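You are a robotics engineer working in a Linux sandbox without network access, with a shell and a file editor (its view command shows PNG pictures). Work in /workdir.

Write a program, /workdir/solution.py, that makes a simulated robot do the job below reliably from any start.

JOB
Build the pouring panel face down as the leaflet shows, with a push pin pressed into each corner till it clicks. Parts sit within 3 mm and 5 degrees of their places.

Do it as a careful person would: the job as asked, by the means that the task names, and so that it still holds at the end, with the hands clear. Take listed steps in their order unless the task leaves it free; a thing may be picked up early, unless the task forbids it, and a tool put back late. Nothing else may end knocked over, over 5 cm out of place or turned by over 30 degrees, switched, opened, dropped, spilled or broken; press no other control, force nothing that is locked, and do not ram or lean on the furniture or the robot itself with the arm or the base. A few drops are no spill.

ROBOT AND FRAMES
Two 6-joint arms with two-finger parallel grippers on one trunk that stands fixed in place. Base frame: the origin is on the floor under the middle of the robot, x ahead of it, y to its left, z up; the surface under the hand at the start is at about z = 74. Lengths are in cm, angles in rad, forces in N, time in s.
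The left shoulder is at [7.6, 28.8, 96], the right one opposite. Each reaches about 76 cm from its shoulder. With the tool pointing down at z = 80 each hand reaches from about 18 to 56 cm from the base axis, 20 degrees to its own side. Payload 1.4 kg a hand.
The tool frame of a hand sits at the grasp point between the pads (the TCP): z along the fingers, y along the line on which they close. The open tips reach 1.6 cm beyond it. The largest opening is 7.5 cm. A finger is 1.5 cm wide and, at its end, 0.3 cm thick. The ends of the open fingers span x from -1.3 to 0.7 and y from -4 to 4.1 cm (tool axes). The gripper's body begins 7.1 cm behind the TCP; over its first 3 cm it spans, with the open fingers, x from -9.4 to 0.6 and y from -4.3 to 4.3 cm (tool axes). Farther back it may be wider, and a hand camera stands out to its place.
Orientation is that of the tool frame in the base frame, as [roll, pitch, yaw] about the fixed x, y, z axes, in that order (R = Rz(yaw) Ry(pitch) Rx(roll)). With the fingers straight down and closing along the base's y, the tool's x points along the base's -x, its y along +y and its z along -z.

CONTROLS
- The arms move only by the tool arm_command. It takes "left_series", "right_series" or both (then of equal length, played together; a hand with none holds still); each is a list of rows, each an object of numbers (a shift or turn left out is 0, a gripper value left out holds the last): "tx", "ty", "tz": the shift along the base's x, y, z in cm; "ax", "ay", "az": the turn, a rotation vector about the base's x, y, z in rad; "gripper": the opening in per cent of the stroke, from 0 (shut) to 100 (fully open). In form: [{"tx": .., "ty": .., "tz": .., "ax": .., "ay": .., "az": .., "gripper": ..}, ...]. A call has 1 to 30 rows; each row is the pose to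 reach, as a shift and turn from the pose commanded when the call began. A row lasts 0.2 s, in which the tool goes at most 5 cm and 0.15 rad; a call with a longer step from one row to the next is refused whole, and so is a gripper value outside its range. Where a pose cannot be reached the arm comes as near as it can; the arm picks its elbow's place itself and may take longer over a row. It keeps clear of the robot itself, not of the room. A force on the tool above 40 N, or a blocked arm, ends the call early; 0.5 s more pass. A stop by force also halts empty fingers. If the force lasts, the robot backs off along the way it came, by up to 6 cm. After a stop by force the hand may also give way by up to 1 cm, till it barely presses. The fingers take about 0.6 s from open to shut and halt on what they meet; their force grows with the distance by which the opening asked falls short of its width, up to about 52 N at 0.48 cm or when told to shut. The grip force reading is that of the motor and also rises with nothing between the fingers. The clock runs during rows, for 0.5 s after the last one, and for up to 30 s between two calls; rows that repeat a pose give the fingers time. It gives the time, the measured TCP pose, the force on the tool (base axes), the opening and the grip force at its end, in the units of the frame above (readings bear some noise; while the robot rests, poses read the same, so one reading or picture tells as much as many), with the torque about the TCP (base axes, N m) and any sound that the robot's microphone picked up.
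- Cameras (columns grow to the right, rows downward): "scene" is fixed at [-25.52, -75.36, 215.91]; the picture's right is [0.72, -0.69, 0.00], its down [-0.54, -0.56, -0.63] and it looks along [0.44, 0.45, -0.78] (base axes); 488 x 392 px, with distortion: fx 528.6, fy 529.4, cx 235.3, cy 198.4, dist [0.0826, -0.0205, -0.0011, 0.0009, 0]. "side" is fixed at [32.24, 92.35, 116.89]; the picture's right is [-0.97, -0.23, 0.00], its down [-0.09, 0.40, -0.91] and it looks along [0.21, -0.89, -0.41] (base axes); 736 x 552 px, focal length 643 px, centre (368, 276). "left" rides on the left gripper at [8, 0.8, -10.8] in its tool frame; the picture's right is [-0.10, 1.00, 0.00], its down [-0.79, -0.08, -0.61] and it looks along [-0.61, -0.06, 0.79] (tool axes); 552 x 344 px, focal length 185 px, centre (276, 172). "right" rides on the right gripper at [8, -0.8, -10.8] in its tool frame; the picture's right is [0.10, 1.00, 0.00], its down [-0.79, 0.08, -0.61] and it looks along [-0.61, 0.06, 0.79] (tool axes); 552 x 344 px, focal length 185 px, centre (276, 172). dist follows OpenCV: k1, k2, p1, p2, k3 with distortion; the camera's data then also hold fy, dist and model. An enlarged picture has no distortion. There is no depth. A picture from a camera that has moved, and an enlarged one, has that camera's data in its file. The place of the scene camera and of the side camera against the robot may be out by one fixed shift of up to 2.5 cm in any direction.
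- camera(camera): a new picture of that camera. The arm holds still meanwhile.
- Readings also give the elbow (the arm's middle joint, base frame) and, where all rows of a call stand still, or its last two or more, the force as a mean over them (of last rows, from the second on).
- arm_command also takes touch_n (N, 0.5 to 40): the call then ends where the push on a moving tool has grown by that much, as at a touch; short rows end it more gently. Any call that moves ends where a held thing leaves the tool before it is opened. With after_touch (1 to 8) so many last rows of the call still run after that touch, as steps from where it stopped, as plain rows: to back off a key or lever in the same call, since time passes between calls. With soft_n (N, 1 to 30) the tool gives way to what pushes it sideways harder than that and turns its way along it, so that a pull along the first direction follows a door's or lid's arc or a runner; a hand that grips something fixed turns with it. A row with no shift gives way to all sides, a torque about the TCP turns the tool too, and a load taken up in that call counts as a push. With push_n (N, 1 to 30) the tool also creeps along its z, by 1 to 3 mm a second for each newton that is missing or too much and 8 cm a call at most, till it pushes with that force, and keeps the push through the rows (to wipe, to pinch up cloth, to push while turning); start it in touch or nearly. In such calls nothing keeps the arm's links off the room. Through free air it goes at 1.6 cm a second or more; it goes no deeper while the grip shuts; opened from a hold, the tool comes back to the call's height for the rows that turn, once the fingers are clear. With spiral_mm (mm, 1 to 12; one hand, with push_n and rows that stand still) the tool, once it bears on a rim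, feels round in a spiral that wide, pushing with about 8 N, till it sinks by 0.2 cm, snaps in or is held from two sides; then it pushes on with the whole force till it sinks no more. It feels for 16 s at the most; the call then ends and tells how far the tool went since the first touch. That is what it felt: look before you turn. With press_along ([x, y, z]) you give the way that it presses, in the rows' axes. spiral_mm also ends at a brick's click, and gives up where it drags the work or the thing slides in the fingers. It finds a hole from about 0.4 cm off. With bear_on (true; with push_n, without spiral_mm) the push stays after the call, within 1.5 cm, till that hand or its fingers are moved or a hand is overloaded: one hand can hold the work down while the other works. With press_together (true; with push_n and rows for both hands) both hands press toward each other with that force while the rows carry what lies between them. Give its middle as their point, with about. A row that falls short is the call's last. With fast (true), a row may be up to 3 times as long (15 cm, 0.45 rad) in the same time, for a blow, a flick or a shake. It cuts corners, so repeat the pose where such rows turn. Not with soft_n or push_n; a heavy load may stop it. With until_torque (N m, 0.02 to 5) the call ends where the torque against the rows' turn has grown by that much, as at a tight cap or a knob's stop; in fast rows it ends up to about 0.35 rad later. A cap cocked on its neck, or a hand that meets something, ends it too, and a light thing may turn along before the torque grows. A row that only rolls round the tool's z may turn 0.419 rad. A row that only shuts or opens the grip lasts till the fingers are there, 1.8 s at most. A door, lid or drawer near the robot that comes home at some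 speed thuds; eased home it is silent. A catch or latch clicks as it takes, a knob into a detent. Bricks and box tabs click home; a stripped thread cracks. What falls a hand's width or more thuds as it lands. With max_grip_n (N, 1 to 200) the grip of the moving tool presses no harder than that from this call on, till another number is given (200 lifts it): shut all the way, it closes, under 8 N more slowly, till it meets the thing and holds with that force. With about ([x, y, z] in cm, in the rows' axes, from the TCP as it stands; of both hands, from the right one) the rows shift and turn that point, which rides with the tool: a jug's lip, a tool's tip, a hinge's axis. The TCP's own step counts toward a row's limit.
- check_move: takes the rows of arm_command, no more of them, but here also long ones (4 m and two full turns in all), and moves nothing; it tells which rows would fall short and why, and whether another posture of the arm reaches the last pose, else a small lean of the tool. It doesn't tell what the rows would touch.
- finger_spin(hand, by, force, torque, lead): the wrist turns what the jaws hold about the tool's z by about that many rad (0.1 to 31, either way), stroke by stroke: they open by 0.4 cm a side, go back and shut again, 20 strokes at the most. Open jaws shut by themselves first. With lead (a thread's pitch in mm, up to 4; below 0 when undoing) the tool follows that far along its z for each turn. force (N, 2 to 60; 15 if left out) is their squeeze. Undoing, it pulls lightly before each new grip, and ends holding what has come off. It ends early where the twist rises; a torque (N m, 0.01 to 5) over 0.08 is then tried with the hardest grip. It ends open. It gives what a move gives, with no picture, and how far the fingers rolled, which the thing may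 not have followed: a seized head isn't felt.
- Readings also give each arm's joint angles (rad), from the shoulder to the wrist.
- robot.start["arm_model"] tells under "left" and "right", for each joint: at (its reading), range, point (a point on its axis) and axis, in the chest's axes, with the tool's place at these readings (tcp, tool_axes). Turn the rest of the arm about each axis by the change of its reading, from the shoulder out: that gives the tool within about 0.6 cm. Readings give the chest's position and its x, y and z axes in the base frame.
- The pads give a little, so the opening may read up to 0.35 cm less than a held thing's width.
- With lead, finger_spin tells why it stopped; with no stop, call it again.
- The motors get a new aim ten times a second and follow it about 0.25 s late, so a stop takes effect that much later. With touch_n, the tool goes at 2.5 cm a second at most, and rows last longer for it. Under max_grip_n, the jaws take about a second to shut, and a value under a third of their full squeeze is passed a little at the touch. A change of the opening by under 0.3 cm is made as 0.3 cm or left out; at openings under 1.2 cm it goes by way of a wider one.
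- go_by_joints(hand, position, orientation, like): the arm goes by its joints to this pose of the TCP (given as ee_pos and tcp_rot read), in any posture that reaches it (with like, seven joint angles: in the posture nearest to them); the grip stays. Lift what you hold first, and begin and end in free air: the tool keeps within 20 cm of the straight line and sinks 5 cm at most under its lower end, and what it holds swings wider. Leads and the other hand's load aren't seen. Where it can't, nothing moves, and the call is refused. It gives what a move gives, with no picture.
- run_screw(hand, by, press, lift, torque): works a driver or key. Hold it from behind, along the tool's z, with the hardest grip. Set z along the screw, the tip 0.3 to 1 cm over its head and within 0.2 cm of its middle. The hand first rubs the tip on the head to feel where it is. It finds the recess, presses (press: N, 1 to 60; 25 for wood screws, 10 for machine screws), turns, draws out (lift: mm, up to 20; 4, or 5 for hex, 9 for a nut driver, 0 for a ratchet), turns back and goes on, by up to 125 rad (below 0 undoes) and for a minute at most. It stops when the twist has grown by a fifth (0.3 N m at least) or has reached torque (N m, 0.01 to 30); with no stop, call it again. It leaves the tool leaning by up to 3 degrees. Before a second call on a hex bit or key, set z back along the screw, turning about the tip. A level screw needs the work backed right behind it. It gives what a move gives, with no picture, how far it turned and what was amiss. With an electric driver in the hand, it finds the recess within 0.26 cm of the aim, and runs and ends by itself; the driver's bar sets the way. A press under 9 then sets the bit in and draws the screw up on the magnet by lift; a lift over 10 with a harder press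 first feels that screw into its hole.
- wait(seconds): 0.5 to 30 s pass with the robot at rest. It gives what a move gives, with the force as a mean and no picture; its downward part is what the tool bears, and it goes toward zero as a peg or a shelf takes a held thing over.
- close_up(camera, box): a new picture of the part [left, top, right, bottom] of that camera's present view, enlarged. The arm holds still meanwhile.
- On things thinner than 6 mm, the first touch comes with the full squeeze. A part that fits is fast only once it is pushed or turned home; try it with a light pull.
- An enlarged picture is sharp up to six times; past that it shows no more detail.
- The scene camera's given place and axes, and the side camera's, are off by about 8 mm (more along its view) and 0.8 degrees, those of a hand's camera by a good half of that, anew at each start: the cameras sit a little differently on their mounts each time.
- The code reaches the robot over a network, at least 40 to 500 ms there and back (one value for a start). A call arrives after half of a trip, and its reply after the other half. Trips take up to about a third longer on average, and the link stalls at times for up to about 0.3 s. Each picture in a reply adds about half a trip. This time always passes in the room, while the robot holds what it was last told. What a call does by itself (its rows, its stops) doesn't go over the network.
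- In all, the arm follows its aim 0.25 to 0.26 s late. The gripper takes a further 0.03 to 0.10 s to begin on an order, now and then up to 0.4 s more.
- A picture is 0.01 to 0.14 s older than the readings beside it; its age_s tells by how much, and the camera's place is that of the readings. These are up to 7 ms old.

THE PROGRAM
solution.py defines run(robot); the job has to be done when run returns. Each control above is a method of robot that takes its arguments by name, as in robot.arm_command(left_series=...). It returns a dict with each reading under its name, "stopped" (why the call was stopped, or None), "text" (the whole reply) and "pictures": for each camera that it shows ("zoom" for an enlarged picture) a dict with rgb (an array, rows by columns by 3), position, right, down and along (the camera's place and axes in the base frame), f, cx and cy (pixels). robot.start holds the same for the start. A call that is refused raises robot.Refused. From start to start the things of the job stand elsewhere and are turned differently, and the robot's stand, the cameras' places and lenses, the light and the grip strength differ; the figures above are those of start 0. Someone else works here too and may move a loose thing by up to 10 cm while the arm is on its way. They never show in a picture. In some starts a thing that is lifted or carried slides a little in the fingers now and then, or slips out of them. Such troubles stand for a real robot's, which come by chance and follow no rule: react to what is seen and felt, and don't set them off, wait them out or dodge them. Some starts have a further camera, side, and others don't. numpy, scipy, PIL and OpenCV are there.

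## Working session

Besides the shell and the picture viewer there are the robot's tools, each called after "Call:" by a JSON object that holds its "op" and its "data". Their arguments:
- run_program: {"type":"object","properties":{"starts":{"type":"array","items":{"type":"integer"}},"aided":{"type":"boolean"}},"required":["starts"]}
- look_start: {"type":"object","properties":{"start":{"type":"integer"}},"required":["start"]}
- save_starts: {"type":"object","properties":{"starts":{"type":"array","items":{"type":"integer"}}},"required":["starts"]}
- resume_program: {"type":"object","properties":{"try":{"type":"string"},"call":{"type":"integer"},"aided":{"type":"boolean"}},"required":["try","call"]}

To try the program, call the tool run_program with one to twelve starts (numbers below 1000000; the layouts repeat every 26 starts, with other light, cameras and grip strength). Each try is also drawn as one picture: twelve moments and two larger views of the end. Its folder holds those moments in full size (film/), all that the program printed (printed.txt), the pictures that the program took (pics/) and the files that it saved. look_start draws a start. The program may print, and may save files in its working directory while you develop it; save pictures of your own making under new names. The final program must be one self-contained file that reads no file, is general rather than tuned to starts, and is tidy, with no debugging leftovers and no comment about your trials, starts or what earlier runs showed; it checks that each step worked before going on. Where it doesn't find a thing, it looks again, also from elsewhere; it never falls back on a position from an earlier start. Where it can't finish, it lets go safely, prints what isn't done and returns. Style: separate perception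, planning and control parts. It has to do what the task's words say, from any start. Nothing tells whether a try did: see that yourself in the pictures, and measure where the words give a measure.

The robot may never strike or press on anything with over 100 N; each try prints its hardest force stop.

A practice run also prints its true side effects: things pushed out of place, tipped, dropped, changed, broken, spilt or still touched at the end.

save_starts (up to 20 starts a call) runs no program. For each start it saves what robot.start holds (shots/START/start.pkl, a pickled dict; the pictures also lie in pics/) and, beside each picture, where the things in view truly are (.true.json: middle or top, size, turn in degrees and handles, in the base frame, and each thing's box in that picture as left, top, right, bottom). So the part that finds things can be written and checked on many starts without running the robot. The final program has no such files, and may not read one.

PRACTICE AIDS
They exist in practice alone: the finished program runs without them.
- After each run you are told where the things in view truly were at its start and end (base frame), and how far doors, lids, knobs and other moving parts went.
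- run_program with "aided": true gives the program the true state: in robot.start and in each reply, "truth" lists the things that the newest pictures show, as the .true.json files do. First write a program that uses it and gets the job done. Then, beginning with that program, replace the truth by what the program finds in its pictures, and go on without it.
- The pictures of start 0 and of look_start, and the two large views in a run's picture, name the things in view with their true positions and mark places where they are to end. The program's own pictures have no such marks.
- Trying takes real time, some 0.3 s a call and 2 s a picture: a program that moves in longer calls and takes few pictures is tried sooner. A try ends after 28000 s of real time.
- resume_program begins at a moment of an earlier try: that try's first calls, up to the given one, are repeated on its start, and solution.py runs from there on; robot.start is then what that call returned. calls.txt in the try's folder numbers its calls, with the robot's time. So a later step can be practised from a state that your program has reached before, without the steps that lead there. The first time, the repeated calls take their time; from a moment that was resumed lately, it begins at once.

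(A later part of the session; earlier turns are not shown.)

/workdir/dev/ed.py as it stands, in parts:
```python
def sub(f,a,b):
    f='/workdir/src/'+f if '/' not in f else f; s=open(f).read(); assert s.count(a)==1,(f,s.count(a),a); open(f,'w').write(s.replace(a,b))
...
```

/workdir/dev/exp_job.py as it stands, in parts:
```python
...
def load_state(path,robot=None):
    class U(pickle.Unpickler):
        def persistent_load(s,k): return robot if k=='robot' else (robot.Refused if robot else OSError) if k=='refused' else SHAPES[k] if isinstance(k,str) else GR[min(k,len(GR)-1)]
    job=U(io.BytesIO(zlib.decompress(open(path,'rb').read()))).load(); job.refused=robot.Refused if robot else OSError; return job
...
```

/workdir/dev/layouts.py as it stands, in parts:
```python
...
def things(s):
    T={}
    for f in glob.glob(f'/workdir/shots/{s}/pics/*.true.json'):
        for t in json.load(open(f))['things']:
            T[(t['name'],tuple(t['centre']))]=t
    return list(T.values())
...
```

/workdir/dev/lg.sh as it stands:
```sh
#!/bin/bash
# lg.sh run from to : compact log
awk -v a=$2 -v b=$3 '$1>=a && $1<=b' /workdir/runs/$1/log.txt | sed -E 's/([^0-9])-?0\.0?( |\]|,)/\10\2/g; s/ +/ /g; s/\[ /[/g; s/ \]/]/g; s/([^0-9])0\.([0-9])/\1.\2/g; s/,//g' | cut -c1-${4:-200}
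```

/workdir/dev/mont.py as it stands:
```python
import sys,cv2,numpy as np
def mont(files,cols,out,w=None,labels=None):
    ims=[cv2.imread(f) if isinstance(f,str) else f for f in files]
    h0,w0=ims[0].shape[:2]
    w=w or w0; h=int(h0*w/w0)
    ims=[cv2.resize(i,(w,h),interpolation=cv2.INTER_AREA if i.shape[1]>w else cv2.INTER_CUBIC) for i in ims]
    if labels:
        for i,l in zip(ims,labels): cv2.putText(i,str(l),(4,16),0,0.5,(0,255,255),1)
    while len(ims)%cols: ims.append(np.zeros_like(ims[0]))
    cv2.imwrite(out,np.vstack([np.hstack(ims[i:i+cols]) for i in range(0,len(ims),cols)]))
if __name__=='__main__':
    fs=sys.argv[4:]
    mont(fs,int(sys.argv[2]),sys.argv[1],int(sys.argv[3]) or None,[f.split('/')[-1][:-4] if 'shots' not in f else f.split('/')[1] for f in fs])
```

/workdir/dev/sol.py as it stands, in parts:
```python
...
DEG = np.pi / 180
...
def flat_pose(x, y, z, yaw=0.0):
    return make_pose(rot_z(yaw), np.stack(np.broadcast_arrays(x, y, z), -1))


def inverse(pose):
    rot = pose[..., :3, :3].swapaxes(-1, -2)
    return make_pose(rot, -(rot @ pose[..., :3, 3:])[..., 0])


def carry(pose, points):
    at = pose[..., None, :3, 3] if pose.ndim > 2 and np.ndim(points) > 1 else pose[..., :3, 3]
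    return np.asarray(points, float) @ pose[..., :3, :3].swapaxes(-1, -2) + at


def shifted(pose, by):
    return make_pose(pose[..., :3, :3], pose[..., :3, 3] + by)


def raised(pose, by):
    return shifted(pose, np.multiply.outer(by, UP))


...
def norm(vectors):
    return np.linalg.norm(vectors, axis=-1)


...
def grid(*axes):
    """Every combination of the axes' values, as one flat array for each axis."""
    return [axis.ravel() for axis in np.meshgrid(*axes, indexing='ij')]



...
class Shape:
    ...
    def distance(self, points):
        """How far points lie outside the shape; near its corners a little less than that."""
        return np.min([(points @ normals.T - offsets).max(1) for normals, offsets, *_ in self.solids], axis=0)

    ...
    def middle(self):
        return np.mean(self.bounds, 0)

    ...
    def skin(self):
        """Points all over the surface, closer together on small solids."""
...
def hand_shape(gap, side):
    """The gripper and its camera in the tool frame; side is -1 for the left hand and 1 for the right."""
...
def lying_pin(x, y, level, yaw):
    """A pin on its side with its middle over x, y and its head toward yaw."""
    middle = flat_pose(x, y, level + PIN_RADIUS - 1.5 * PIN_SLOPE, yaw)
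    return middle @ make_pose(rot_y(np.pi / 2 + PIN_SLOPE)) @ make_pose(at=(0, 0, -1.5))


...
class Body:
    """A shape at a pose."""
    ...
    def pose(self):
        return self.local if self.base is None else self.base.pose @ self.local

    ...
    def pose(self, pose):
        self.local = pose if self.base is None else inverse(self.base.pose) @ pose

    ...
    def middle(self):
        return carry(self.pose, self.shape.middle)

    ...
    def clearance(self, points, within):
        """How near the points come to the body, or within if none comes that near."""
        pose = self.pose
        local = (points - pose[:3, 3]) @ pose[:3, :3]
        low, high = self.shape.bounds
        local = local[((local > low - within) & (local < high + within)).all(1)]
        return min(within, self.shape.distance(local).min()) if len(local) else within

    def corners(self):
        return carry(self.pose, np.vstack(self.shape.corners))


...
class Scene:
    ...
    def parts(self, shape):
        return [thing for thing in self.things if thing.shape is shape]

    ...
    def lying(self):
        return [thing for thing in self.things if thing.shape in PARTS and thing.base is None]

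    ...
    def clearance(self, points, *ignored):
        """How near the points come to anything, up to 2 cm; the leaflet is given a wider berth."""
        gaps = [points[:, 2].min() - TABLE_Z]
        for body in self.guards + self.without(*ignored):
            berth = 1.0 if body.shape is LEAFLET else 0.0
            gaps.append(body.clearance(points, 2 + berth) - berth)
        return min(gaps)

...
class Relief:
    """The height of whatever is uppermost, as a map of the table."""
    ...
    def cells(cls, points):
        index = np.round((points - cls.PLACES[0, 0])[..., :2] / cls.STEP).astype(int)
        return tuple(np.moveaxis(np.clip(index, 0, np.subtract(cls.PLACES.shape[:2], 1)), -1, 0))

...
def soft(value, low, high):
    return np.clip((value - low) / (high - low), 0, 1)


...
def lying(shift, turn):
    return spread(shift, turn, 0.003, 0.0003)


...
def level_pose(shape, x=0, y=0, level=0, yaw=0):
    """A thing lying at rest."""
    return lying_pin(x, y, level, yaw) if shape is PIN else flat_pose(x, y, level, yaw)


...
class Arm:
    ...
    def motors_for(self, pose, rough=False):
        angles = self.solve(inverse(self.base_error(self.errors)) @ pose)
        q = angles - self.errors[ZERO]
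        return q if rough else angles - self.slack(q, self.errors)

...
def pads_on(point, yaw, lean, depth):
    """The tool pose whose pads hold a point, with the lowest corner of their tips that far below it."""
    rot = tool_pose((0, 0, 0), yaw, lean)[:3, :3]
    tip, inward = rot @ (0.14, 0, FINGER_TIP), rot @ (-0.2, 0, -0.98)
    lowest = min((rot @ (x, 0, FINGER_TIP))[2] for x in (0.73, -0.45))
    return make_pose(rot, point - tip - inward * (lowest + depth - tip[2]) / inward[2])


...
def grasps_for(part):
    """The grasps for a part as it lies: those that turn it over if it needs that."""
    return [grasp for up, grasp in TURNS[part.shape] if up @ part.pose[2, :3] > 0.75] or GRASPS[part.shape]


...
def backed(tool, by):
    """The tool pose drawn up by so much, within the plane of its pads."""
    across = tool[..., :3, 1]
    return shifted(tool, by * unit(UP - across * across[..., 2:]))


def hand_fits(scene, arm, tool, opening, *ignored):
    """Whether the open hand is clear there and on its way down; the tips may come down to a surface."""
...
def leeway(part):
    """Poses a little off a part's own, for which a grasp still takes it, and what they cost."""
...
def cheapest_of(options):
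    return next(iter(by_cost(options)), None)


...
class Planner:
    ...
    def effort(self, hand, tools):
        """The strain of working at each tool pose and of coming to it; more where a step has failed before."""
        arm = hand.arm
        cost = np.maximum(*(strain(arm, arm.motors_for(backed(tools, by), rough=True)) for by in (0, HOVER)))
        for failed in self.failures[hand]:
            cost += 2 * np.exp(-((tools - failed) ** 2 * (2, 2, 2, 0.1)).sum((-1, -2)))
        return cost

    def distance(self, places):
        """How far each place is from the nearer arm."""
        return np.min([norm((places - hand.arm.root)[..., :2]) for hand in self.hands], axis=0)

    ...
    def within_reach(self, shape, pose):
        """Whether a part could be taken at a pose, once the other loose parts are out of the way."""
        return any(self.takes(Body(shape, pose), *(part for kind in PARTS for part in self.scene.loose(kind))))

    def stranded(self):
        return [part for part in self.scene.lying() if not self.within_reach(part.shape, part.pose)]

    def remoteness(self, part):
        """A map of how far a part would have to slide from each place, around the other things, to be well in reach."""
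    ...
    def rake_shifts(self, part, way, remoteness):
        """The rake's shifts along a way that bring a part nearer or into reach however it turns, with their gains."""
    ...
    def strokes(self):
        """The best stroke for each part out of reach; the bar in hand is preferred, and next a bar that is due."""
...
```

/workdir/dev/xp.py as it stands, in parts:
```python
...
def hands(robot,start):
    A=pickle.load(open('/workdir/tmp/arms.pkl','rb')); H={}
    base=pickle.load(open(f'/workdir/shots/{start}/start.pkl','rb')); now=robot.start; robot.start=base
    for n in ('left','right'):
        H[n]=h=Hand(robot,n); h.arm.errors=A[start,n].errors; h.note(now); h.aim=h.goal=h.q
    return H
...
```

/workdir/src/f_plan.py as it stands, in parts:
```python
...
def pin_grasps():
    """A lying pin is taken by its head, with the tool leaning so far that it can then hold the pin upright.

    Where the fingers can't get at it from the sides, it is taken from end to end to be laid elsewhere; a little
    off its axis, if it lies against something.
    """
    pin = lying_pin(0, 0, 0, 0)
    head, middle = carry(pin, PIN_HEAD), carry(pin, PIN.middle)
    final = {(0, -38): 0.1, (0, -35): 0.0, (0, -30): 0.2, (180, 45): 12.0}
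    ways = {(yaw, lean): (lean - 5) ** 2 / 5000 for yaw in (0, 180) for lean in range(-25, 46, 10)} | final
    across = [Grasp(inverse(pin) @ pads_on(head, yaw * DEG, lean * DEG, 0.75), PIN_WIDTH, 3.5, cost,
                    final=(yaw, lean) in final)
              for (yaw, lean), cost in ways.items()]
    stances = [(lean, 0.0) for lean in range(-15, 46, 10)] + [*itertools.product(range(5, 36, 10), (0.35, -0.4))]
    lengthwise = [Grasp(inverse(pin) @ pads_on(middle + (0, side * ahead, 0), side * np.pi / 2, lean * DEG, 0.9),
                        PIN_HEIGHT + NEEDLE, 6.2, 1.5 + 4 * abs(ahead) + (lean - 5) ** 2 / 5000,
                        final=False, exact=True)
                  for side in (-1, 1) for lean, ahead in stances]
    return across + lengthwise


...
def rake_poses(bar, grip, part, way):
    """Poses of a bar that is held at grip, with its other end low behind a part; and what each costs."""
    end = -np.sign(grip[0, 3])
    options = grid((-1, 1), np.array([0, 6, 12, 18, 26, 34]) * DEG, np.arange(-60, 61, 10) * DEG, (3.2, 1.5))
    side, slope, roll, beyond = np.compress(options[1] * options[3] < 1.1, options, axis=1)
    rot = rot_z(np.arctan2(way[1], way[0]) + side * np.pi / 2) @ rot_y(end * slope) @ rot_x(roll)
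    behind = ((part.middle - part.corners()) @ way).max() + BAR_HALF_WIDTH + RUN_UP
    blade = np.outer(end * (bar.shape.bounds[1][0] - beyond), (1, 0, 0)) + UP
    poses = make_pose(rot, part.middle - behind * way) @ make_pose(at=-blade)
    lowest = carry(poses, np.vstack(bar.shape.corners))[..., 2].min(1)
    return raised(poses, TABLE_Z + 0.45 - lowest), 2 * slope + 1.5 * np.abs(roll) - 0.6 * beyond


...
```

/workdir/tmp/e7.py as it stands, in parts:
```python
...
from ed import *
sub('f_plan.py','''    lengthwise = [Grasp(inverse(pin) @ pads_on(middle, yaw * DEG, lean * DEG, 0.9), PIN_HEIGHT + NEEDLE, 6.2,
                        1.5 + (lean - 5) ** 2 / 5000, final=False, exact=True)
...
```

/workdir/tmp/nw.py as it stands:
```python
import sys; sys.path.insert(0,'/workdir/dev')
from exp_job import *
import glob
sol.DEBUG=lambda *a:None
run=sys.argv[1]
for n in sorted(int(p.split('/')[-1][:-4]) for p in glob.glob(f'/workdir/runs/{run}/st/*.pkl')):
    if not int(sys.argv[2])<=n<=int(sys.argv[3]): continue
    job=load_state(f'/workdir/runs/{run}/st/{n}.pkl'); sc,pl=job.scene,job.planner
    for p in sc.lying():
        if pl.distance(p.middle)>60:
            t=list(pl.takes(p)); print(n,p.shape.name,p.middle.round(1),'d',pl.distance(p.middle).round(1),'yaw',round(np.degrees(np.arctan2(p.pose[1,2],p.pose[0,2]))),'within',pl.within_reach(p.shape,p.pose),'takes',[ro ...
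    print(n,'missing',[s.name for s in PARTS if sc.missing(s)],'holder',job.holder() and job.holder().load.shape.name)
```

```bash
cd /workdir; python3 tmp/nw.py 063_start227 200 530; python3 tmp/nw.py 063_start227 1100 1107; dev/lg.sh 063_start227 242 300 170
```

```text
209 corner block [67.8 55.4 75. ] d 66.8 yaw 156 within True takes [np.float64(0.3)] aside 3.6 miss ['push pin']
209 corner block [68.4  6.9 75.1] d 66.6 yaw -166 within True takes [np.float64(0.3), np.float64(1.7), np.float64(1.8)] aside 3.7 miss ['push pin']
209 missing ['push pin'] holder short bar
223 corner block [67.8 55.4 75. ] d 66.8 yaw 156 within True takes [np.float64(0.3)] aside 3.6 miss []
223 corner block [68.4  6.9 75.1] d 66.6 yaw -166 within True takes [np.float64(0.3), np.float64(1.7), np.float64(1.8)] aside 3.7 miss []
223 push pin [ 72.7 -19.7  75.2] d 67.5 yaw 136 within False takes [] aside None miss []
223 missing [] holder None
242 corner block [67.8 55.4 75. ] d 66.8 yaw 156 within True takes [np.float64(1.6)] aside 4.9 miss []
242 corner block [68.4  6.9 75.1] d 66.6 yaw -166 within True takes [np.float64(0.3), np.float64(1.7), np.float64(1.8)] aside 3.7 miss []
242 push pin [ 72.7 -19.7  75.2] d 67.5 yaw 136 within False takes [] aside None miss []
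242 missing [] holder long bar
287 corner block [67.8 55.4 75. ] d 66.8 yaw 156 within True takes [np.float64(0.3)] aside 3.6 miss ['push pin']
287 corner block [68.4  6.9 75.1] d 66.6 yaw -166 within True takes [np.float64(0.3), np.float64(1.7), np.float64(1.8)] aside 3.7 miss ['push pin']
287 missing ['push pin'] holder long bar
303 corner block [67.8 55.4 75. ] d 66.8 yaw 156 within True takes [np.float64(0.3)] aside 3.6 miss []
303 corner block [68.4  6.9 75.1] d 66.6 yaw -166 within True takes [np.float64(1.6), np.float64(1.7), np.float64(1.8)] aside 4.9 miss []
303 push pin [ 71.7 -24.9  75.3] d 65.9 yaw 98 within False takes [] aside None miss []
303 missing [] holder None
319 corner block [67.8 55.4 75. ] d 66.8 yaw 156 within True takes [np.float64(0.3)] aside 3.6 miss []
319 corner block [68.4  6.9 75.1] d 66.6 yaw -166 within True takes [np.float64(1.7)] aside 5.1 miss []
319 push pin [ 71.7 -24.9  75.3] d 65.9 yaw 98 within False takes [] aside None miss []
319 missing [] holder long bar
347 corner block [67.8 55.4 75. ] d 66.8 yaw 156 within True takes [np.float64(0.3)] aside 3.6 miss []
347 corner block [68.4  6.9 75.1] d 66.6 yaw -166 within True takes [np.float64(0.3), np.float64(1.7), np.float64(1.8)] aside 3.7 miss []
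347 push pin [ 71.7 -24.9  75.3] d 65.9 yaw 98 within False takes [] aside None miss []
347 missing [] holder None
376 corner block [67.8 55.4 75. ] d 66.8 yaw 156 within True takes [np.float64(0.3)] aside 3.6 miss []
376 corner block [68.4  6.9 75.1] d 66.6 yaw -166 within True takes [np.float64(0.3), np.float64(0.4), np.float64(0.6)] aside 3.6 miss []
376 push pin [ 71.7 -24.9  75.3] d 65.9 yaw 98 within False takes [] aside None miss []
376 missing [] holder None
392 corner block [67.8 55.4 75. ] d 66.8 yaw 156 within True takes [np.float64(0.3)] aside 3.6 miss []
392 corner block [68.4  6.9 75.1] d 66.6 yaw -166 within True takes [np.float64(0.3), np.float64(0.4), np.float64(0.6)] aside 3.6 miss []
392 push pin [ 71.7 -24.9  75.3] d 65.9 yaw 98 within False takes [] aside None miss []
392 missing [] holder long bar
433 corner block [67.8 55.4 75. ] d 66.8 yaw 156 within True takes [np.float64(0.3)] aside 3.6 miss []
433 corner block [68.4  6.9 75.1] d 66.6 yaw -166 within True takes [np.float64(0.3), np.float64(0.4), np.float64(0.6)] aside 3.6 miss []
433 push pin [ 71.7 -24.9  75.3] d 65.9 yaw 98 within False takes [] aside None miss []
433 missing [] holder None
448 corner block [67.8 55.4 75. ] d 66.8 yaw 156 within True takes [np.float64(0.3)] aside 3.6 miss []
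448 corner block [68.4  6.9 75.1] d 66.6 yaw -166 within True takes [np.float64(0.3), np.float64(0.4), np.float64(0.6)] aside 3.6 miss []
448 push pin [ 71.7 -24.9  75.3] d 65.9 yaw 98 within False takes [] aside None miss []
448 missing [] holder short bar
471 corner block [67.8 55.4 75. ] d 66.8 yaw 156 within True takes [np.float64(0.3)] aside 3.6 miss []
471 corner block [68.4  6.9 75.1] d 66.6 yaw -166 within True takes [np.float64(0.3), np.float64(0.4), np.float64(0.6)] aside 3.6 miss []
471 push pin [ 71.7 -24.9  75.3] d 65.9 yaw 98 within False takes [] aside None miss []
471 missing [] holder None
487 corner block [67.8 55.4 75. ] d 66.8 yaw 156 within True takes [np.float64(0.3)] aside 3.6 miss []
487 push pin [ 71.7 -24.9  75.3] d 65.9 yaw 98 within False takes [] aside None miss []
487 missing [] holder corner block
497 corner block [67.8 55.4 75. ] d 66.8 yaw 156 within True takes [np.float64(0.3)] aside 3.6 miss []
497 push pin [ 71.7 -24.9  75.3] d 65.9 yaw 98 within False takes [] aside None miss []
497 missing [] holder None
515 push pin [ 71.7 -24.9  75.3] d 65.9 yaw 98 within False takes [] aside None miss []
515 missing [] holder corner block
525 push pin [ 71.7 -24.9  75.3] d 65.9 yaw 98 within False takes [] aside None miss []
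525 missing [] holder None
1102 missing ['push pin'] holder None
1106 missing ['push pin'] holder None
 242 load .73/.73/.71 all .73 gap 2.32 slip [-.03 .08 -.03 0 0 -.01] 
 242 fetch push pin [72.7 -19.7 75.2] by [0 -9.4 0] cost -8.0 bar x [.95 0 -.31] z [.15 .87 .48]
 244 load .70/.73 all .70 gap 2.32 slip [-.01 -.02 .03 0 0 0] 
 255 touch miss [[-.2 0 -.2] [-.2 .1 -.4]]
 285 drawn miss [[-.1 0 -.1] [-.1 -.1 -.1]]
 293 look 0 left [45. 6. 97.] 2 2 4 4 1
 293 lay long bar left cost 4.4 from [48. 9. 88.] to [54. 17. 75.] relay True q [-.03 .54 2.24 -.23 .96 -.76]
 295 load .75/.75 all .75 gap 2.32 slip [-.01 .06 .03 0 0 0] 
```

```bash
cd /workdir; cat > tmp/nw2.py <<'E'
import sys; sys.path.insert(0,'/workdir/dev')
from exp_job import *
sol.DEBUG=lambda *a:None
new=sol.strain
def old(arm,q):
    low, high = np.maximum(arm.low, (-1.9, -0.6, 0.46, -9, -9, -9)), np.minimum(arm.high, (1.9, 9, 2.7, 9, 9, 9))
    room = np.minimum(q - low, high - q)
    return np.where(room.min(-1) > 0.06, (soft(room, 0.35, 0) ** 2).sum(-1), np.inf)
for a in sys.argv[1:]:
    run,n=a.split(':')
    for f in (new,old):
        sol.strain=f
        job=load_state(f'/workdir/runs/{run}/st/{n}.pkl'); sc,pl=job.scene,job.planner
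        print(a,f.__name__,'stranded',[p.middle.round(1) for p in pl.stranded()],[(round(s.cost,1),s.shift.round(1),s.move.hand.name) for s in pl.strokes()])
    print([(t.shape.name,t.middle[:2].round()) for t in sc.things])
    for p in pl.stranded():
        rem=pl.remoteness(p); print('remoteness',rem[Relief.cells(p.middle)])
        for d in range(0,360,10):
            sh=pl.rake_shifts(p,rot_z(d*DEG)[:,0],rem)
            if sh: print(d,[(round(g,1),round(norm(s),1)) for g,s in sh])
E
python3 tmp/nw2.py 063_start225:282 063_start227:303 | sed 's/np.float64//g; s/array//g'
```

```text
063_start225:282 strain stranded [([ 70.9, -23.7,  75.2])] []
063_start225:282 old stranded [([ 70.9, -23.7,  75.2])] []
[('panel', ([53.,  2.])), ('mat', ([53.,  2.])), ('leaflet', ([91.,  6.])), ('push pin', ([ 37., -23.])), ('corner block', ([45., 47.])), ('corner block', ([57., 37.])), ('push pin', ([ 44., -38.])), ('short bar', ([ 53., -17.])), ('short bar', ([ 52., -29.])), ('long bar', ([61., 29.])), ('rack', ([ 68., -30.])), ('corner block', ([ 56., -42.])), ('long bar', ([48., 21.])), ('corner block', ([ 67., -47.])), ('push pin', ([ 67., -10.])), ('push pin', ([ 71., -24.]))]
remoteness 22.6
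50 [((5.5), (4.4))]
60 [((5.5), (4.4)), ((1.4), (6.4))]
70 [((5.9), (4.4)), ((1.9), (6.4)), ((1.9), (9.4))]
80 [((4.7), (4.4)), ((6.2), (6.4)), ((7.8), (9.4)), ((1.4), (12.4))]
90 [((13.5), (9.4)), ((12.4), (12.4))]
280 [((3.4), (4.4)), ((3.1), (6.4)), ((2.9), (9.4)), ((2.8), (12.4))]
290 [((4.3), (4.4)), ((3.3), (6.4))]
300 [((3.9), (4.4)), ((3.1), (6.4))]
310 [((3.6), (4.4))]
320 [((3.3), (4.4))]
330 [((3.0), (4.4))]
063_start227:303 strain stranded [([ 71.7, -24.9,  75.3])] []
063_start227:303 old stranded [([ 71.7, -24.9,  75.3])] []
[('panel', ([54., 17.])), ('mat', ([54., 17.])), ('leaflet', ([91., 28.])), ('push pin', ([ 59., -16.])), ('push pin', ([ 49., -22.])), ('short bar', ([ 39., -22.])), ('push pin', ([ 54., -30.])), ('long bar', ([54., 17.])), ('corner block', ([ 46., -14.])), ('short bar', ([51., -2.])), ('corner block', ([68., 55.])), ('rack', ([ 68., -14.])), ('corner block', ([46., 65.])), ('long bar', ([61., 36.])), ('corner block', ([68.,  7.])), ('push pin', ([ 72., -25.]))]
remoteness 10.351596081796783
60 [((2.2), (4.4))]
70 [((1.9), (4.4))]
270 [((8.5), (4.4)), ((10.5), (6.4)), ((10.2), (9.4)), ((9.9), (12.4))]
280 [((10.5), (4.4)), ((10.1), (6.4)), ((9.5), (9.4)), ((3.9), (12.4))]
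290 [((10.2), (4.4)), ((9.8), (6.4))]
300 [((10.0), (4.4)), ((4.1), (6.4))]
310 [((9.8), (4.4))]
320 [((6.9), (4.4))]
330 [((3.8), (4.4))]
```

```bash
cd /workdir; ls runs/063_start225/film | head -20; grep -n "RACK" src/b_shapes.py | head; python3 - <<'E'
import cv2,glob,numpy as np
ims=[cv2.imread(sorted(glob.glob(f'/workdir/runs/063_start{s}/film/*'))[-1]) for s in (225,227)]
print([i.shape for i in ims])
ims=[cv2.resize(i,(700,int(700*i.shape[0]/i.shape[1]))) for i in ims]
cv2.imwrite('/workdir/tmp/p.png',np.hstack(ims))
E
```

```text
00_0s.png
01_57s.png
02_107s.png
03_185s.png
04_288s.png
05_444s.png
06_609s.png
07_888s.png
08_1038s.png
09_1280s.png
10_1500s.png
11_1766s.png
248:RACK = rack_shape()
[(400, 640, 3), (400, 640, 3)]
```

View /workdir/tmp/p.png

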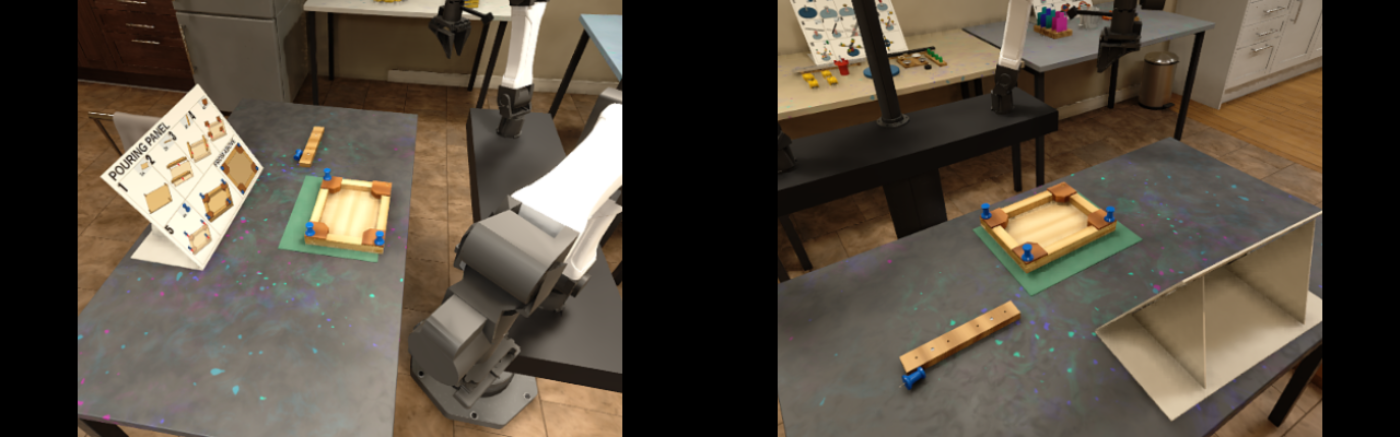

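```bash
cd /workdir; sed -n '/^def rack_shape/,/^RACK/p' src/b_shapes.py | head -40; sed -n '/^class Relief/,/^class /p;/^class Scene/,/^class /p' src/*.py | head -170
```

```text
def rack_shape():
    shape = Shape('rack')
    shape.box(-11, 11, -1.8, 1.8, 0, 1.6, WOOD)
    return shape


def leaflet_shape():
    """Origin: the middle of the front foot; the board leans back along x."""
    shape = Shape('leaflet')
    corners = [(x, y, z) for x, z in ((0, 0), LEAFLET_TOP, (18.5, 0)) for y in (-LEAFLET_HALF, LEAFLET_HALF)]
    shape.solid(corners, CARD)
    board = np.array(corners)[[0, 1, 3, 2]]
    shape.lines += zip(board, np.roll(board, 1, 0))
    return shape


def block_of(name, *limits):
    shape = Shape(name)
    shape.box(*limits, HAND)
    return shape


def stand_shape():
    """The robot's own stand and the feet of its arms, with the room that it keeps around them; in the base frame."""
    shape = Shape('stand')
    profile = (-20, 70), (17.5, 70), (17.5, 85), (15, 90), (-20, 90)
    shape.solid([(x, y, z) for x, z in profile for y in (-45, 45)], HAND)
    for y in (-29, 29):
        shape.turned(7, y, [(7, 90), (7, 101)], HAND)
    return shape


@functools.lru_cache(maxsize=None)
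def hand_shape(gap, side):
    """The gripper and its camera in the tool frame; side is -1 for the left hand and 1 for the right."""
    shape = Shape('hand')
    tip = [(0.73, FINGER_TIP, 0.25), (-0.45, FINGER_TIP, 0.25), (0.73, -1.3, 0.65), (-3.1, -1.3, 0.65)]
    root = tip[2:] + [(0.73, -5.4, 2.4), (-9.2, -5.5, 2.4), (0.73, -7, 2.4), (-9.2, -7, 2.4)]
    for outward, outline in itertools.product((-1, 1), (tip, root)):
        shape.solid([(x, outward * (gap / 2 + y), z) for x, z, thick in outline for y in (0, thick)], HAND)
class Scene:
    """What is known to stand where."""

    def __init__(self):
        self.things = []
        self.guards = []                # spaces to keep out of
        self.panel = self.mat = None
        self.panel_lost = False
        self.doubted = None             # a part on the panel that wants a second look
        self.extent = None              # points that are surely on the table
        self.last_seen = {}             # by shape: where a part went missing

    def forget(self, part):
        self.things.remove(part)
        self.last_seen[part.shape] = part.middle

    def without(self, *bodies):
        return [thing for thing in self.things if thing not in bodies]

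    def parts(self, shape):
        return [thing for thing in self.things if thing.shape is shape]

    def missing(self, shape):
        return len(self.parts(shape)) < PARTS.get(shape, 1)

    def surveyed(self):
        return self.extent is not None

    def mounted(self, shape):
        return [part for part in self.parts(shape) if part.base is self.panel]

    def loose(self, shape):
        return [part for part in self.parts(shape) if part.base is not self.panel]

    def lying(self):
        return [thing for thing in self.things if thing.shape in PARTS and thing.base is None]

    def due(self):
        """The kind of part that is to be mounted next."""
        return next((shape for shape, count in PARTS.items() if len(self.mounted(shape)) < count), None)

    def on_panel(self, part):
        """Whether any of a part is over the panel or right beside it."""
        points = carry(inverse(self.panel.pose) @ part.pose, part.shape.skin)
        return np.all(np.abs(points[:, :2]) < PANEL_HALF + 0.5, axis=1).any()

    @staticmethod
    def beside(part, others):
        return any(other.clearance(carry(part.pose, part.shape.skin), 4.0) < 4.0 for other in others)

    def assembly(self):
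        return [self.panel] + [thing for thing in self.things if thing.base is self.panel]

    def clearance(self, points, *ignored):
        """How near the points come to anything, up to 2 cm; the leaflet is given a wider berth."""
        gaps = [points[:, 2].min() - TABLE_Z]
        for body in self.guards + self.without(*ignored):
            berth = 1.0 if body.shape is LEAFLET else 0.0
            gaps.append(body.clearance(points, 2 + berth) - berth)
        return min(gaps)

    def room(self, points, *ignored):
        """How near the points come to a thing other than the table and the mat, up to 2 cm."""
        return min(thing.clearance(points, 2.0) for thing in self.without(self.mat, *ignored))


class Relief:
class Relief:
    """The height of whatever is uppermost, as a map of the table."""

    STEP = 0.4
    PLACES = level_map(np.arange(10, 94, STEP), np.arange(-70, 82, STEP), TABLE_Z)

    def __init__(self, bodies):
        self.heights = np.float32(level_of(bodies, self.PLACES.reshape(-1, 3)).reshape(self.PLACES.shape[:2]))

    @classmethod
    def cells(cls, points):
        index = np.round((points - cls.PLACES[0, 0])[..., :2] / cls.STEP).astype(int)
        return tuple(np.moveaxis(np.clip(index, 0, np.subtract(cls.PLACES.shape[:2], 1)), -1, 0))

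    def around(self, within, extreme=cv2.dilate):
        """The map of the greatest height, or with erode the least, that near to each place."""
        width = 2 * round(within / self.STEP) + 1
        return extreme(self.heights, cv2.getStructuringElement(cv2.MORPH_ELLIPSE, (width, width)))

# =============================================================== perception

NEAREST = 2.0   # nothing is seen nearer to a lens than this


def soft(value, low, high):
    return np.clip((value - low) / (high - low), 0, 1)


def colour_kinds(rgb, gain):
    """How well each colour suits each material, from 0 to 1; gain is what the picture was multiplied by."""
    r, g, b = rgb[..., 0], rgb[..., 1], rgb[..., 2]
    total = r + g + b + 20
    burnt = soft((rgb / gain)[..., :2].min(-1), 200, 235)
    green = soft((g - r) / total, 0.015, 0.06) * soft((g - b) / total, -0.02, 0.01) * (1 - burnt)
    blue = soft((b - r) / total, 0.08, 0.18) * soft((b - g) / total, 0.02, 0.08)
    warm = soft((r - b) / total, 0.05, 0.13) * (1 - green)
    glare = np.maximum(soft(np.minimum(r, g), 200, 240), burnt)
    grey = (1 - np.maximum(np.maximum(green, blue), warm)) * (1 - glare)
    wood = np.maximum(warm, glare)
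    dark = 1 - soft(total, 70, 140)
    kinds = np.ones(rgb.shape[:-1] + (10,), np.float32)
    kinds[..., TABLE] = 0.25 + 0.75 * np.maximum(grey, dark)
    kinds[..., MAT] = 0.05 + 0.95 * np.maximum(green, 0.6 * dark)
    kinds[..., WOOD] = kinds[..., DOWEL] = kinds[..., CHERRY] = 0.03 + 0.97 * wood
    kinds[..., BLUE] = 0.03 + 0.97 * np.maximum(blue, 0.3 * glare + 0.45 * soft(total, 80, 50))
    return kinds


class Camera:
```

```bash
cd /workdir; cat > tmp/nw3.py <<'E'
import sys; sys.path.insert(0,'/workdir/dev')
from exp_job import *
sol.DEBUG=lambda *a:None
for a in sys.argv[1:]:
    run,n=a.split(':')
    job=load_state(f'/workdir/runs/{run}/st/{n}.pkl'); sc,pl=job.scene,job.planner
    rack=sc.parts(RACK)[0]; print(a,'rack',rack.corners().min(0),rack.corners().max(0))
    for p in pl.stranded():
        print('pin',p.corners().min(0),p.corners().max(0),'axis',p.pose[:3,2])
        gr=grasps_for(p); starts,sc_=leeway(p); tools=starts@np.array([g.pose for g in gr])[:,None]
        c=np.array([pl.effort(h,tools) for h in pl.hands])+sc_+np.array([[g.cost/2] for g in gr]); c[:,[g.exact for g in gr],1:]=np.inf
        for k in np.argsort(c.ravel())[:5]:
            s,g,t=np.unravel_index(k,c.shape); print('  grasp',g,gr[g].exact,round(c[s,g,t],1),hand_fits(sc,pl.hands[s].arm,tools[s,g,t],gr[g].opening,p),pl.hands[s].arm.motors_for(tools[s,g,t]))
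    seen=[]
    oc=pl.stroke_is_clear
    def clear(st):
        bar, grasp, arm = st.move.part, st.move.grasp, st.move.hand.arm
        fingers = hand_shape(round(grasp.width, 1), arm.side).skin[::2]
        points = np.vstack([carry(inverse(grasp.pose), bar.shape.skin), fingers])
        along = shifted(st.start @ grasp.pose, np.linspace(st.shift, 0 * st.shift, 7))
        above = [raised(along[-1], 2.5), backed(raised(along[-1], 1.0), HOVER), raised(along[0], HOVER)]
        seen.append((st.cost,st.shift,[sc.clearance(carry(t, points), bar, st.part) for t in [*along,*above]])); return False
    pl.stroke_is_clear=clear; pl.strokes(); print(len(seen))
    for c,s,cl in sorted(seen,key=lambda r:-min(r[2]))[:5]: print(round(c,1),s,np.array(cl))
E
python3 tmp/nw3.py 063_start225:282 063_start227:303 | sed 's/np.float64//g; s/array//g'
```

```text
063_start225:282 rack [ 65.79 -40.54  74.02] [ 69.55 -18.51  75.7 ]
pin [ 69.52 -25.79  73.99] [ 72.1  -21.41  76.58] axis [ 0.1   0.99 -0.1 ]Traceback (most recent call last):
  File "/workdir/tmp/nw3.py", line 13, in <module>
    s,g,t=np.unravel_index(k,c.shape); print('  grasp',g,gr[g].exact,round(c[s,g,t],1),hand_fits(sc,pl.hands[s].arm,tools[s,g,t],gr[g].opening,p),pl.hands[s].arm.motors_for(tools[s,g,t]))
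                                                                                       ~~~~~~~~~^^^^^^^^^^^^^^^^^^^^^^^^^^^^^^^^^^^^^^^^^^^^^^^^^
  File "/workdir/dev/sol.py", line 1517, in hand_fits
    return all(scene.clearance(carry(backed(tool, up), skin[~tips]), *ignored) > 0.55
               and scene.clearance(carry(backed(tool, up + 0.55), skin[tips]), *ignored) > 0.25
               for up in (0, 1.5, 3.5))
  File "/workdir/dev/sol.py", line 1517, in <genexpr>
    return all(scene.clearance(carry(backed(tool, up), skin[~tips]), *ignored) > 0.55
                                     ~~~~~~^^^^^^^^^^
  File "/workdir/dev/sol.py", line 1509, in backed
    across = tool[..., :3, 1]
             ~~~~^^^^^^^^^^^^
IndexError: too many indices for array: array is 1-dimensional, but 2 were indexed
```

```bash
cd /workdir; sed -i 's/tools\[s,g,t\]/tools[g,t]/g' tmp/nw3.py; python3 tmp/nw3.py 063_start225:282 063_start227:303 | sed 's/np.float64//g; s/array//g'
```

```text
063_start225:282 rack [ 65.79 -40.54  74.02] [ 69.55 -18.51  75.7 ]
pin [ 69.52 -25.79  73.99] [ 72.1  -21.41  76.58] axis [ 0.1   0.99 -0.1 ]
  grasp 25 True 0.9 False [0.13 1.26 0.88 0.26 1.71 0.19]
  grasp 7 False 4.4 False [ 0.03  1.31  0.79  0.42  0.97 -1.09]
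  grasp 8 False 5.1 False [-0.01  1.39  0.65  0.63  1.28  1.96]
  grasp 6 False 5.3 False [ 0.08  1.38  0.58  0.62  1.16 -1.08]
  grasp 48 True inf True [ 0.62  1.45  0.5   1.97  1.1  -2.68]
12
-2.9 [ 0.76 -4.33  0.  ] [0.39 0.39 0.28 0.14 0.12 0.12 0.12 2.   2.   2.  ]
-3.0 [ 0.76 -4.33  0.  ] [0.39 0.39 0.28 0.14 0.12 0.12 0.12 2.   2.   2.  ]
-2.6 [ 0.76 -4.33  0.  ] [0.39 0.39 0.28 0.14 0.12 0.12 0.12 2.   2.   2.  ]
-5.6 [1.11 6.3  0.  ] [0.39 0.39 0.39 0.38 0.24 0.1  0.1  2.   2.   2.  ]
-4.1 [0.76 4.33 0.  ] [0.39 0.39 0.37 0.25 0.13 0.1  0.1  2.   2.   2.  ]
063_start227:303 rack [ 66.66 -25.04  74.02] [70.31 -3.03 75.67]
pin [ 70.38 -27.01  74.04] [ 73.08 -22.61  76.62] axis [-0.14  0.99 -0.09]
  grasp 25 True 0.9 False [ 0.07  1.29  0.83  0.31  1.51 -0.05]
  grasp 48 True inf True [ 0.62  1.44  0.5   1.81  0.92 -2.47]
  grasp 48 True inf True [ 0.65  1.44  0.5   1.91  1.11 -2.71]
  grasp 48 True inf True [ 0.6   1.44  0.5   1.73  0.83 -2.33]
  grasp 48 True inf True [ 0.67  1.44  0.5   1.94  1.22 -2.81]
40
-8.0 [ 0.  -4.4  0. ] [0.43 0.44 0.44 0.44 0.44 0.44 0.44 2.   2.   2.  ]
-8.1 [ 0.  -4.4  0. ] [0.37 0.37 0.37 0.38 0.38 0.38 0.38 2.   2.   2.  ]
-8.1 [ 0.  -4.4  0. ] [0.37 0.37 0.37 0.38 0.38 0.38 0.38 2.   2.   2.  ]
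-8.1 [ 0.  -4.4  0. ] [0.37 0.37 0.37 0.38 0.38 0.38 0.38 2.   2.   2.  ]
-7.9 [ 0.  -4.4  0. ] [0.37 0.37 0.37 0.38 0.38 0.38 0.38 2.   2.   2.  ]
```

```bash
cd /workdir; cat > tmp/nw4.py <<'E'
import sys; sys.path.insert(0,'/workdir/dev')
from exp_job import *
sol.DEBUG=lambda *a:None
pin = lying_pin(0, 0, 0, 0); middle=carry(pin, PIN.middle); print(middle, carry(pin,[0,0,-NEEDLE]),carry(pin,PIN_HEAD))
for a in sys.argv[1:]:
    run,n=a.split(':')
    job=load_state(f'/workdir/runs/{run}/st/{n}.pkl'); sc,pl=job.scene,job.planner
    h=pl.hands[0]; skin=hand_shape(6.2,h.arm.side).skin; tips=skin[:,2]>-1.25
    for p in pl.stranded():
      for side in (-1,1):
       for lean in (35,40,45,50):
        for ahead in (0,0.35,-0.35,0.55,-0.55):
            g=inverse(pin)@pads_on(middle+(0,side*ahead,0),side*np.pi/2,lean*DEG,0.9); t=p.pose@g
            c=pl.effort(h,t[None])[0]
            if np.isfinite(c): print(a,side,lean,ahead,round(c,2),'room',round(sc.room(carry(t,skin),p),2),'body',round(sc.clearance(carry(t,skin[~tips]),p),2),'tips',round(sc.clearance(carry(backed(t,.55),skin[tips]),p),2),hand_fits(sc,h.arm,t,6.2,p),'needle in tool',carry(inverse(g),[0,0,-NEEDLE]))
E
python3 tmp/nw4.py 063_start225:282 063_start227:303; python3 - <<'E'
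import cv2,glob,numpy as np
fs=[f for s in (225,227) for f in sorted(glob.glob(f'/workdir/runs/063_start{s}/v/*_s.jpg'))]
print(fs)
import sys; sys.path.insert(0,'/workdir/dev')
from mont import mont
mont([cv2.imread(f) for f in fs[-8:]],4,'/workdir/tmp/p.png',350)
E
```

```text
[-0.55  0.    1.2 ] [-2.69  0.    1.4 ] [1.31 0.   1.02]
063_start225:282 -1 40 -0.35 0.99 room -0.28 body 0.81 tips -0.04 False needle in tool [-0.38 -2.14  1.01]
063_start225:282 -1 40 -0.55 0.55 room -0.36 body 0.81 tips -0.1 False needle in tool [-0.53 -2.14  1.14]
063_start225:282 -1 45 0 0.0 room -0.13 body 0.64 tips 0.18 False needle in tool [-0.12 -2.14  0.81]
063_start225:282 -1 45 0.35 0.0 room 0.08 body 0.64 tips 0.37 True needle in tool [ 0.13 -2.14  0.56]
063_start225:282 -1 45 -0.35 0.0 room -0.34 body 0.64 tips -0.05 False needle in tool [-0.37 -2.14  1.06]
063_start225:282 -1 45 0.55 0.01 room 0.17 body 0.64 tips 0.41 True needle in tool [ 0.27 -2.14  0.42]
063_start225:282 -1 45 -0.55 0.0 room -0.37 body 0.65 tips -0.1 False needle in tool [-0.51 -2.14  1.2 ]
063_start225:282 -1 50 0 0.0 room -0.24 body 0.46 tips 0.1 False needle in tool [-0.13 -2.14  0.83]
063_start225:282 -1 50 0.35 0.0 room 0.04 body 0.46 tips 0.3 False needle in tool [ 0.1  -2.14  0.56]
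063_start225:282 -1 50 -0.35 0.0 room -0.34 body 0.46 tips -0.11 False needle in tool [-0.35 -2.14  1.1 ]
063_start225:282 -1 50 0.55 0.0 room 0.03 body 0.46 tips 0.3 False needle in tool [ 0.22 -2.14  0.41]
063_start225:282 -1 50 -0.55 0.0 room -0.45 body 0.47 tips -0.16 False needle in tool [-0.48 -2.14  1.25]
063_start227:303 -1 45 0 0.0 room -0.13 body 0.7 tips 0.04 False needle in tool [-0.12 -2.14  0.81]
063_start227:303 -1 45 0.35 0.04 room -0.07 body 0.69 tips 0.24 False needle in tool [ 0.13 -2.14  0.56]
063_start227:303 -1 45 -0.35 0.0 room -0.33 body 0.61 tips -0.04 False needle in tool [-0.37 -2.14  1.06]
063_start227:303 -1 45 0.55 0.09 room 0.12 body 0.69 tips 0.42 True needle in tool [ 0.27 -2.14  0.42]
063_start227:303 -1 45 -0.55 0.0 room -0.5 body 0.5 tips -0.19 False needle in tool [-0.51 -2.14  1.2 ]
063_start227:303 -1 50 0 0.0 room -0.18 body 0.03 tips 0.05 False needle in tool [-0.13 -2.14  0.83]
063_start227:303 -1 50 0.35 0.0 room -0.11 body 0.19 tips 0.21 False needle in tool [ 0.1  -2.14  0.56]
063_start227:303 -1 50 -0.35 0.0 room -0.39 body -0.11 tips -0.11 False needle in tool [-0.35 -2.14  1.1 ]
063_start227:303 -1 50 0.55 0.0 room 0.09 body 0.32 tips 0.37 False needle in tool [ 0.22 -2.14  0.41]
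063_start227:303 -1 50 -0.55 0.0 room -0.49 body -0.17 tips -0.17 False needle in tool [-0.48 -2.14  1.25]
['/workdir/runs/063_start225/v/0130_s.jpg', '/workdir/runs/063_start225/v/0169_s.jpg', '/workdir/runs/063_start225/v/0187_s.jpg', '/workdir/runs/063_start225/v/0208_s.jpg', '/workdir/runs/063_start225/v/0227_s.jpg', '/workdir/runs/063_start225/v/0266_s.jpg', '/workdir/runs/063_start227/v/0120_s.jpg', '/workdir/runs/063_start227/v/0150_s.jpg', '/workdir/runs/063_start227/v/0168_s.jpg', '/workdir/runs/063_start227/v/0207_s.jpg', '/workdir/runs/063_start227/v/0255_s.jpg', '/workdir/runs/063_start227/v/0285_s.jpg']
```

View /workdir/tmp/p.png

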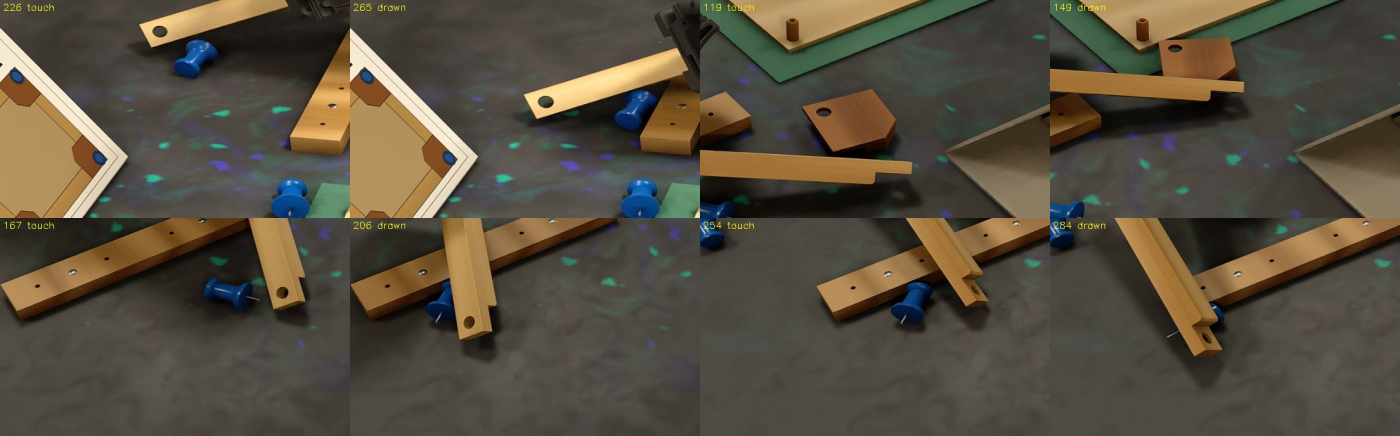

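```bash
cd /workdir; cat > tmp/cov.py <<'E'
import os; os.environ["OMP_NUM_THREADS"]=os.environ["OPENBLAS_NUM_THREADS"]="1"
import sys; sys.path.insert(0,'/workdir/dev')
from exp_job import *
import multiprocessing as mp
sol.DEBUG=lambda *a:None
def one(t):
    a,shape,yaw,along=t
    run,n=a.split(':')
    job=load_state(f'/workdir/runs/{run}/st/{n}.pkl'); sc,pl=job.scene,job.planner
    rack=sc.parts(RACK)[0]; p=pl.stranded()[0]
    for q in sc.lying():
        if q is not p and q.shape not in BARS and pl.distance(q.middle)>60: sc.things.remove(q)
    if shape=='b': sc.things.remove(p); p=Body(BLOCK,p.pose); sc.things.append(p)
    pose=flat_pose(0,0,TABLE_Z,yaw*DEG)@level_pose(p.shape); p.pose=pose
    p.pose=shifted(p.pose,np.r_[(rack.middle+(7,along,0)-p.middle)[:2],0])
    while rack.clearance(carry(p.pose,p.shape.skin),3)>0.06: p.pose=shifted(p.pose,(-0.05,0,0))
    if pl.within_reach(p.shape,p.pose): return ' take '
    s=cheapest_of(pl.strokes())
    return f'{s.cost:3.0f}/{s.shift[1]:+2.0f}' if s else '  --  '
if __name__=='__main__':
  A=range(-12,13,3)
  with mp.Pool(os.cpu_count()) as pool:
    for a in sys.argv[1:]:
        for shape,yaw in [('p',0),('p',45),('p',90),('p',135),('p',180),('p',270),('b',0),('b',30)]:
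            print(a[-7:],shape,f'{yaw:3d}',*pool.map(one,[(a,shape,yaw,al) for al in A]),flush=True)
E
nproc; time python3 tmp/cov.py 063_start225:282 063_start227:303
```

```text
2
225:282 p   0  take   take   take   take   take   take   take   take   take 
225:282 p  45  take    --     --     --     --     --     --     --    take 
225:282 p  90   --     --     --     --     --     --     --     --   -11/+4
225:282 p 135  take    --     --     --     --     --    -7/-6  -4/+6   --  
225:282 p 180  -7/-8   --     --     --     --     --    -1/-6  -4/+6 -12/+3
225:282 p 270   --     --     --     --     --     --    -5/-4  take  -13/-4
225:282 b   0  take   take   take   take   take   take   take   take   take 
225:282 b  30 -10/-8  take   take   take   take   take   take   take   take 
227:303 p   0  take   -4/-6  -7/-9 -10/-12 -12/-12 -11/-12  -8/+9  -5/+6 -14/+5
227:303 p  45   --     --    -3/-4  -4/-6  -7/-9 -10/-12  -8/+9  -6/+6 -13/+8
227:303 p  90   --     --    -6/-6  -9/-9 -12/-12 -12/-12 -10/+9  -8/+6 -13/+9
227:303 p 135  -6/-8 -11/-6 -14/-9 -17/-12 -12/-12 -11/-12  -8/+9 -16/+12 -11/+12
227:303 p 180  take   -6/-6  -9/-9 -12/-12 -12/-12 -11/-12  -8/+9  -5/+6 -12/+5
227:303 p 270   --     --    -3/-4  -4/-6  -7/-9 -12/-12 -10/+9  -8/+6 -13/+8
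227:303 b   0  take   take   take   take  -17/-12 -18/-12 -20/-12 -15/-12 -13/+12
227:303 b  30  take   take   take  -14/-12 -13/-12 -14/-12 -15/-12 -22/+12 -22/+9
real	3m50.379s
user	7m1.344s
sys	0m4.678s
```

```bash
cd /workdir; python3 - <<'E'
import sys; sys.path.insert(0,'dev')
from ed import *
sub('f_plan.py','''    stances = [(lean, 0.0) for lean in range(-15, 46, 10)] + [*itertools.product(range(5, 36, 10), (0.35, -0.4))]
''','''    stances = [*itertools.product(range(-15, 46, 10), [0.0]), *itertools.product(range(5, 46, 10), (0.35, -0.4)),
               (35, 0.6), (45, 0.6)]
''')
sub('f_plan.py','''    options = grid((-1, 1), np.array([0, 6, 12, 18, 26, 34]) * DEG, np.arange(-60, 61, 10) * DEG, (3.2, 1.5))
''','''    slopes, rolls = np.array([0, 6, 12, 18, 26, 34, 42]) * DEG, np.arange(-60, 61, 10) * DEG
    options = grid((-1, 1), slopes, rolls, (3.2, 1.5, 0.7))
''')
E
python3 dev/build.py exp_job; time python3 tmp/cov.py 063_start225:282 063_start227:303
```

```text
multiprocessing.pool.RemoteTraceback: 
"""
Traceback (most recent call last):
  File "/workdir/tmp/cov.py", line 10, in one
    rack=sc.parts(RACK)[0]; p=pl.stranded()[0]
                              ~~~~~~~~~~~~~^^^
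IndexError: list index out of range
"""

The above exception was the direct cause of the following exception:

Traceback (most recent call last):
  File "/workdir/tmp/cov.py", line 25, in <module>
    print(a[-7:],shape,f'{yaw:3d}',*pool.map(one,[(a,shape,yaw,al) for al in A]),flush=True)
                                    ~~~~~~~~^^^^^^^^^^^^^^^^^^^^^^^^^^^^^^^^^^^^
IndexError: list index out of range

real	0m1.532s
user	0m1.724s
sys	0m0.182s
```

```bash
cd /workdir; sed -i 's/p=pl.stranded()\[0\]/p=max((q for q in sc.lying() if q.shape is PIN),key=lambda q:q.middle[0])/' tmp/cov.py; time python3 tmp/cov.py 063_start225:282 063_start227:303
```

```text
225:282 p   0  take   take   take   take   take   take   take   take   take 
225:282 p  45  take    --     --     --     --     --    -5/-4   --    take 
225:282 p  90  take   take   take   take   take   take   take   take   take 
225:282 p 135  take   -7/-6   --     --     --     --    -7/-6  -4/+6   --  
225:282 p 180  -6/-2  -5/-6   --     --     --     --    -1/-6  -8/+4 -14/+4
225:282 p 270  take   take   take   take   take   take   take   take   take 
225:282 b   0  take   take   take   take   take   take   take   take   take 
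225:282 b  30 -10/-8  take   take   take   take   take   take   take   take 
227:303 p   0  take   -4/-6  -7/-9 -10/-12 -12/-12 -11/-12  -8/+9  -5/+6 -14/+5
227:303 p  45   --     --    -6/-4  -8/-6 -11/-9 -13/-12  -8/+9  -6/+6 -14/+5
227:303 p  90  take   take   take  -12/-9 -15/-12 -12/-12 -10/+9  -8/+6 -13/+7
227:303 p 135  -6/-8 -11/-6 -14/-9 -17/-12 -14/-12 -11/-12  -8/+9 -16/+12 -13/+2
227:303 p 180  take   -6/-6  -9/-9 -12/-12 -12/-12 -11/-12  -8/+9  -5/+6 -13/+2
227:303 p 270  take   take   take   -8/-6 -11/-9 -12/-12 -10/+9  -8/+6 -13/+8
227:303 b   0  take   take   take   take  -17/-12 -18/-12 -20/-12 -15/-12 -13/+12
227:303 b  30  take   take   take  -14/-12 -13/-12 -14/-12 -15/-12 -22/+12 -22/+9
real	3m27.884s
user	6m17.020s
sys	0m3.966s
```

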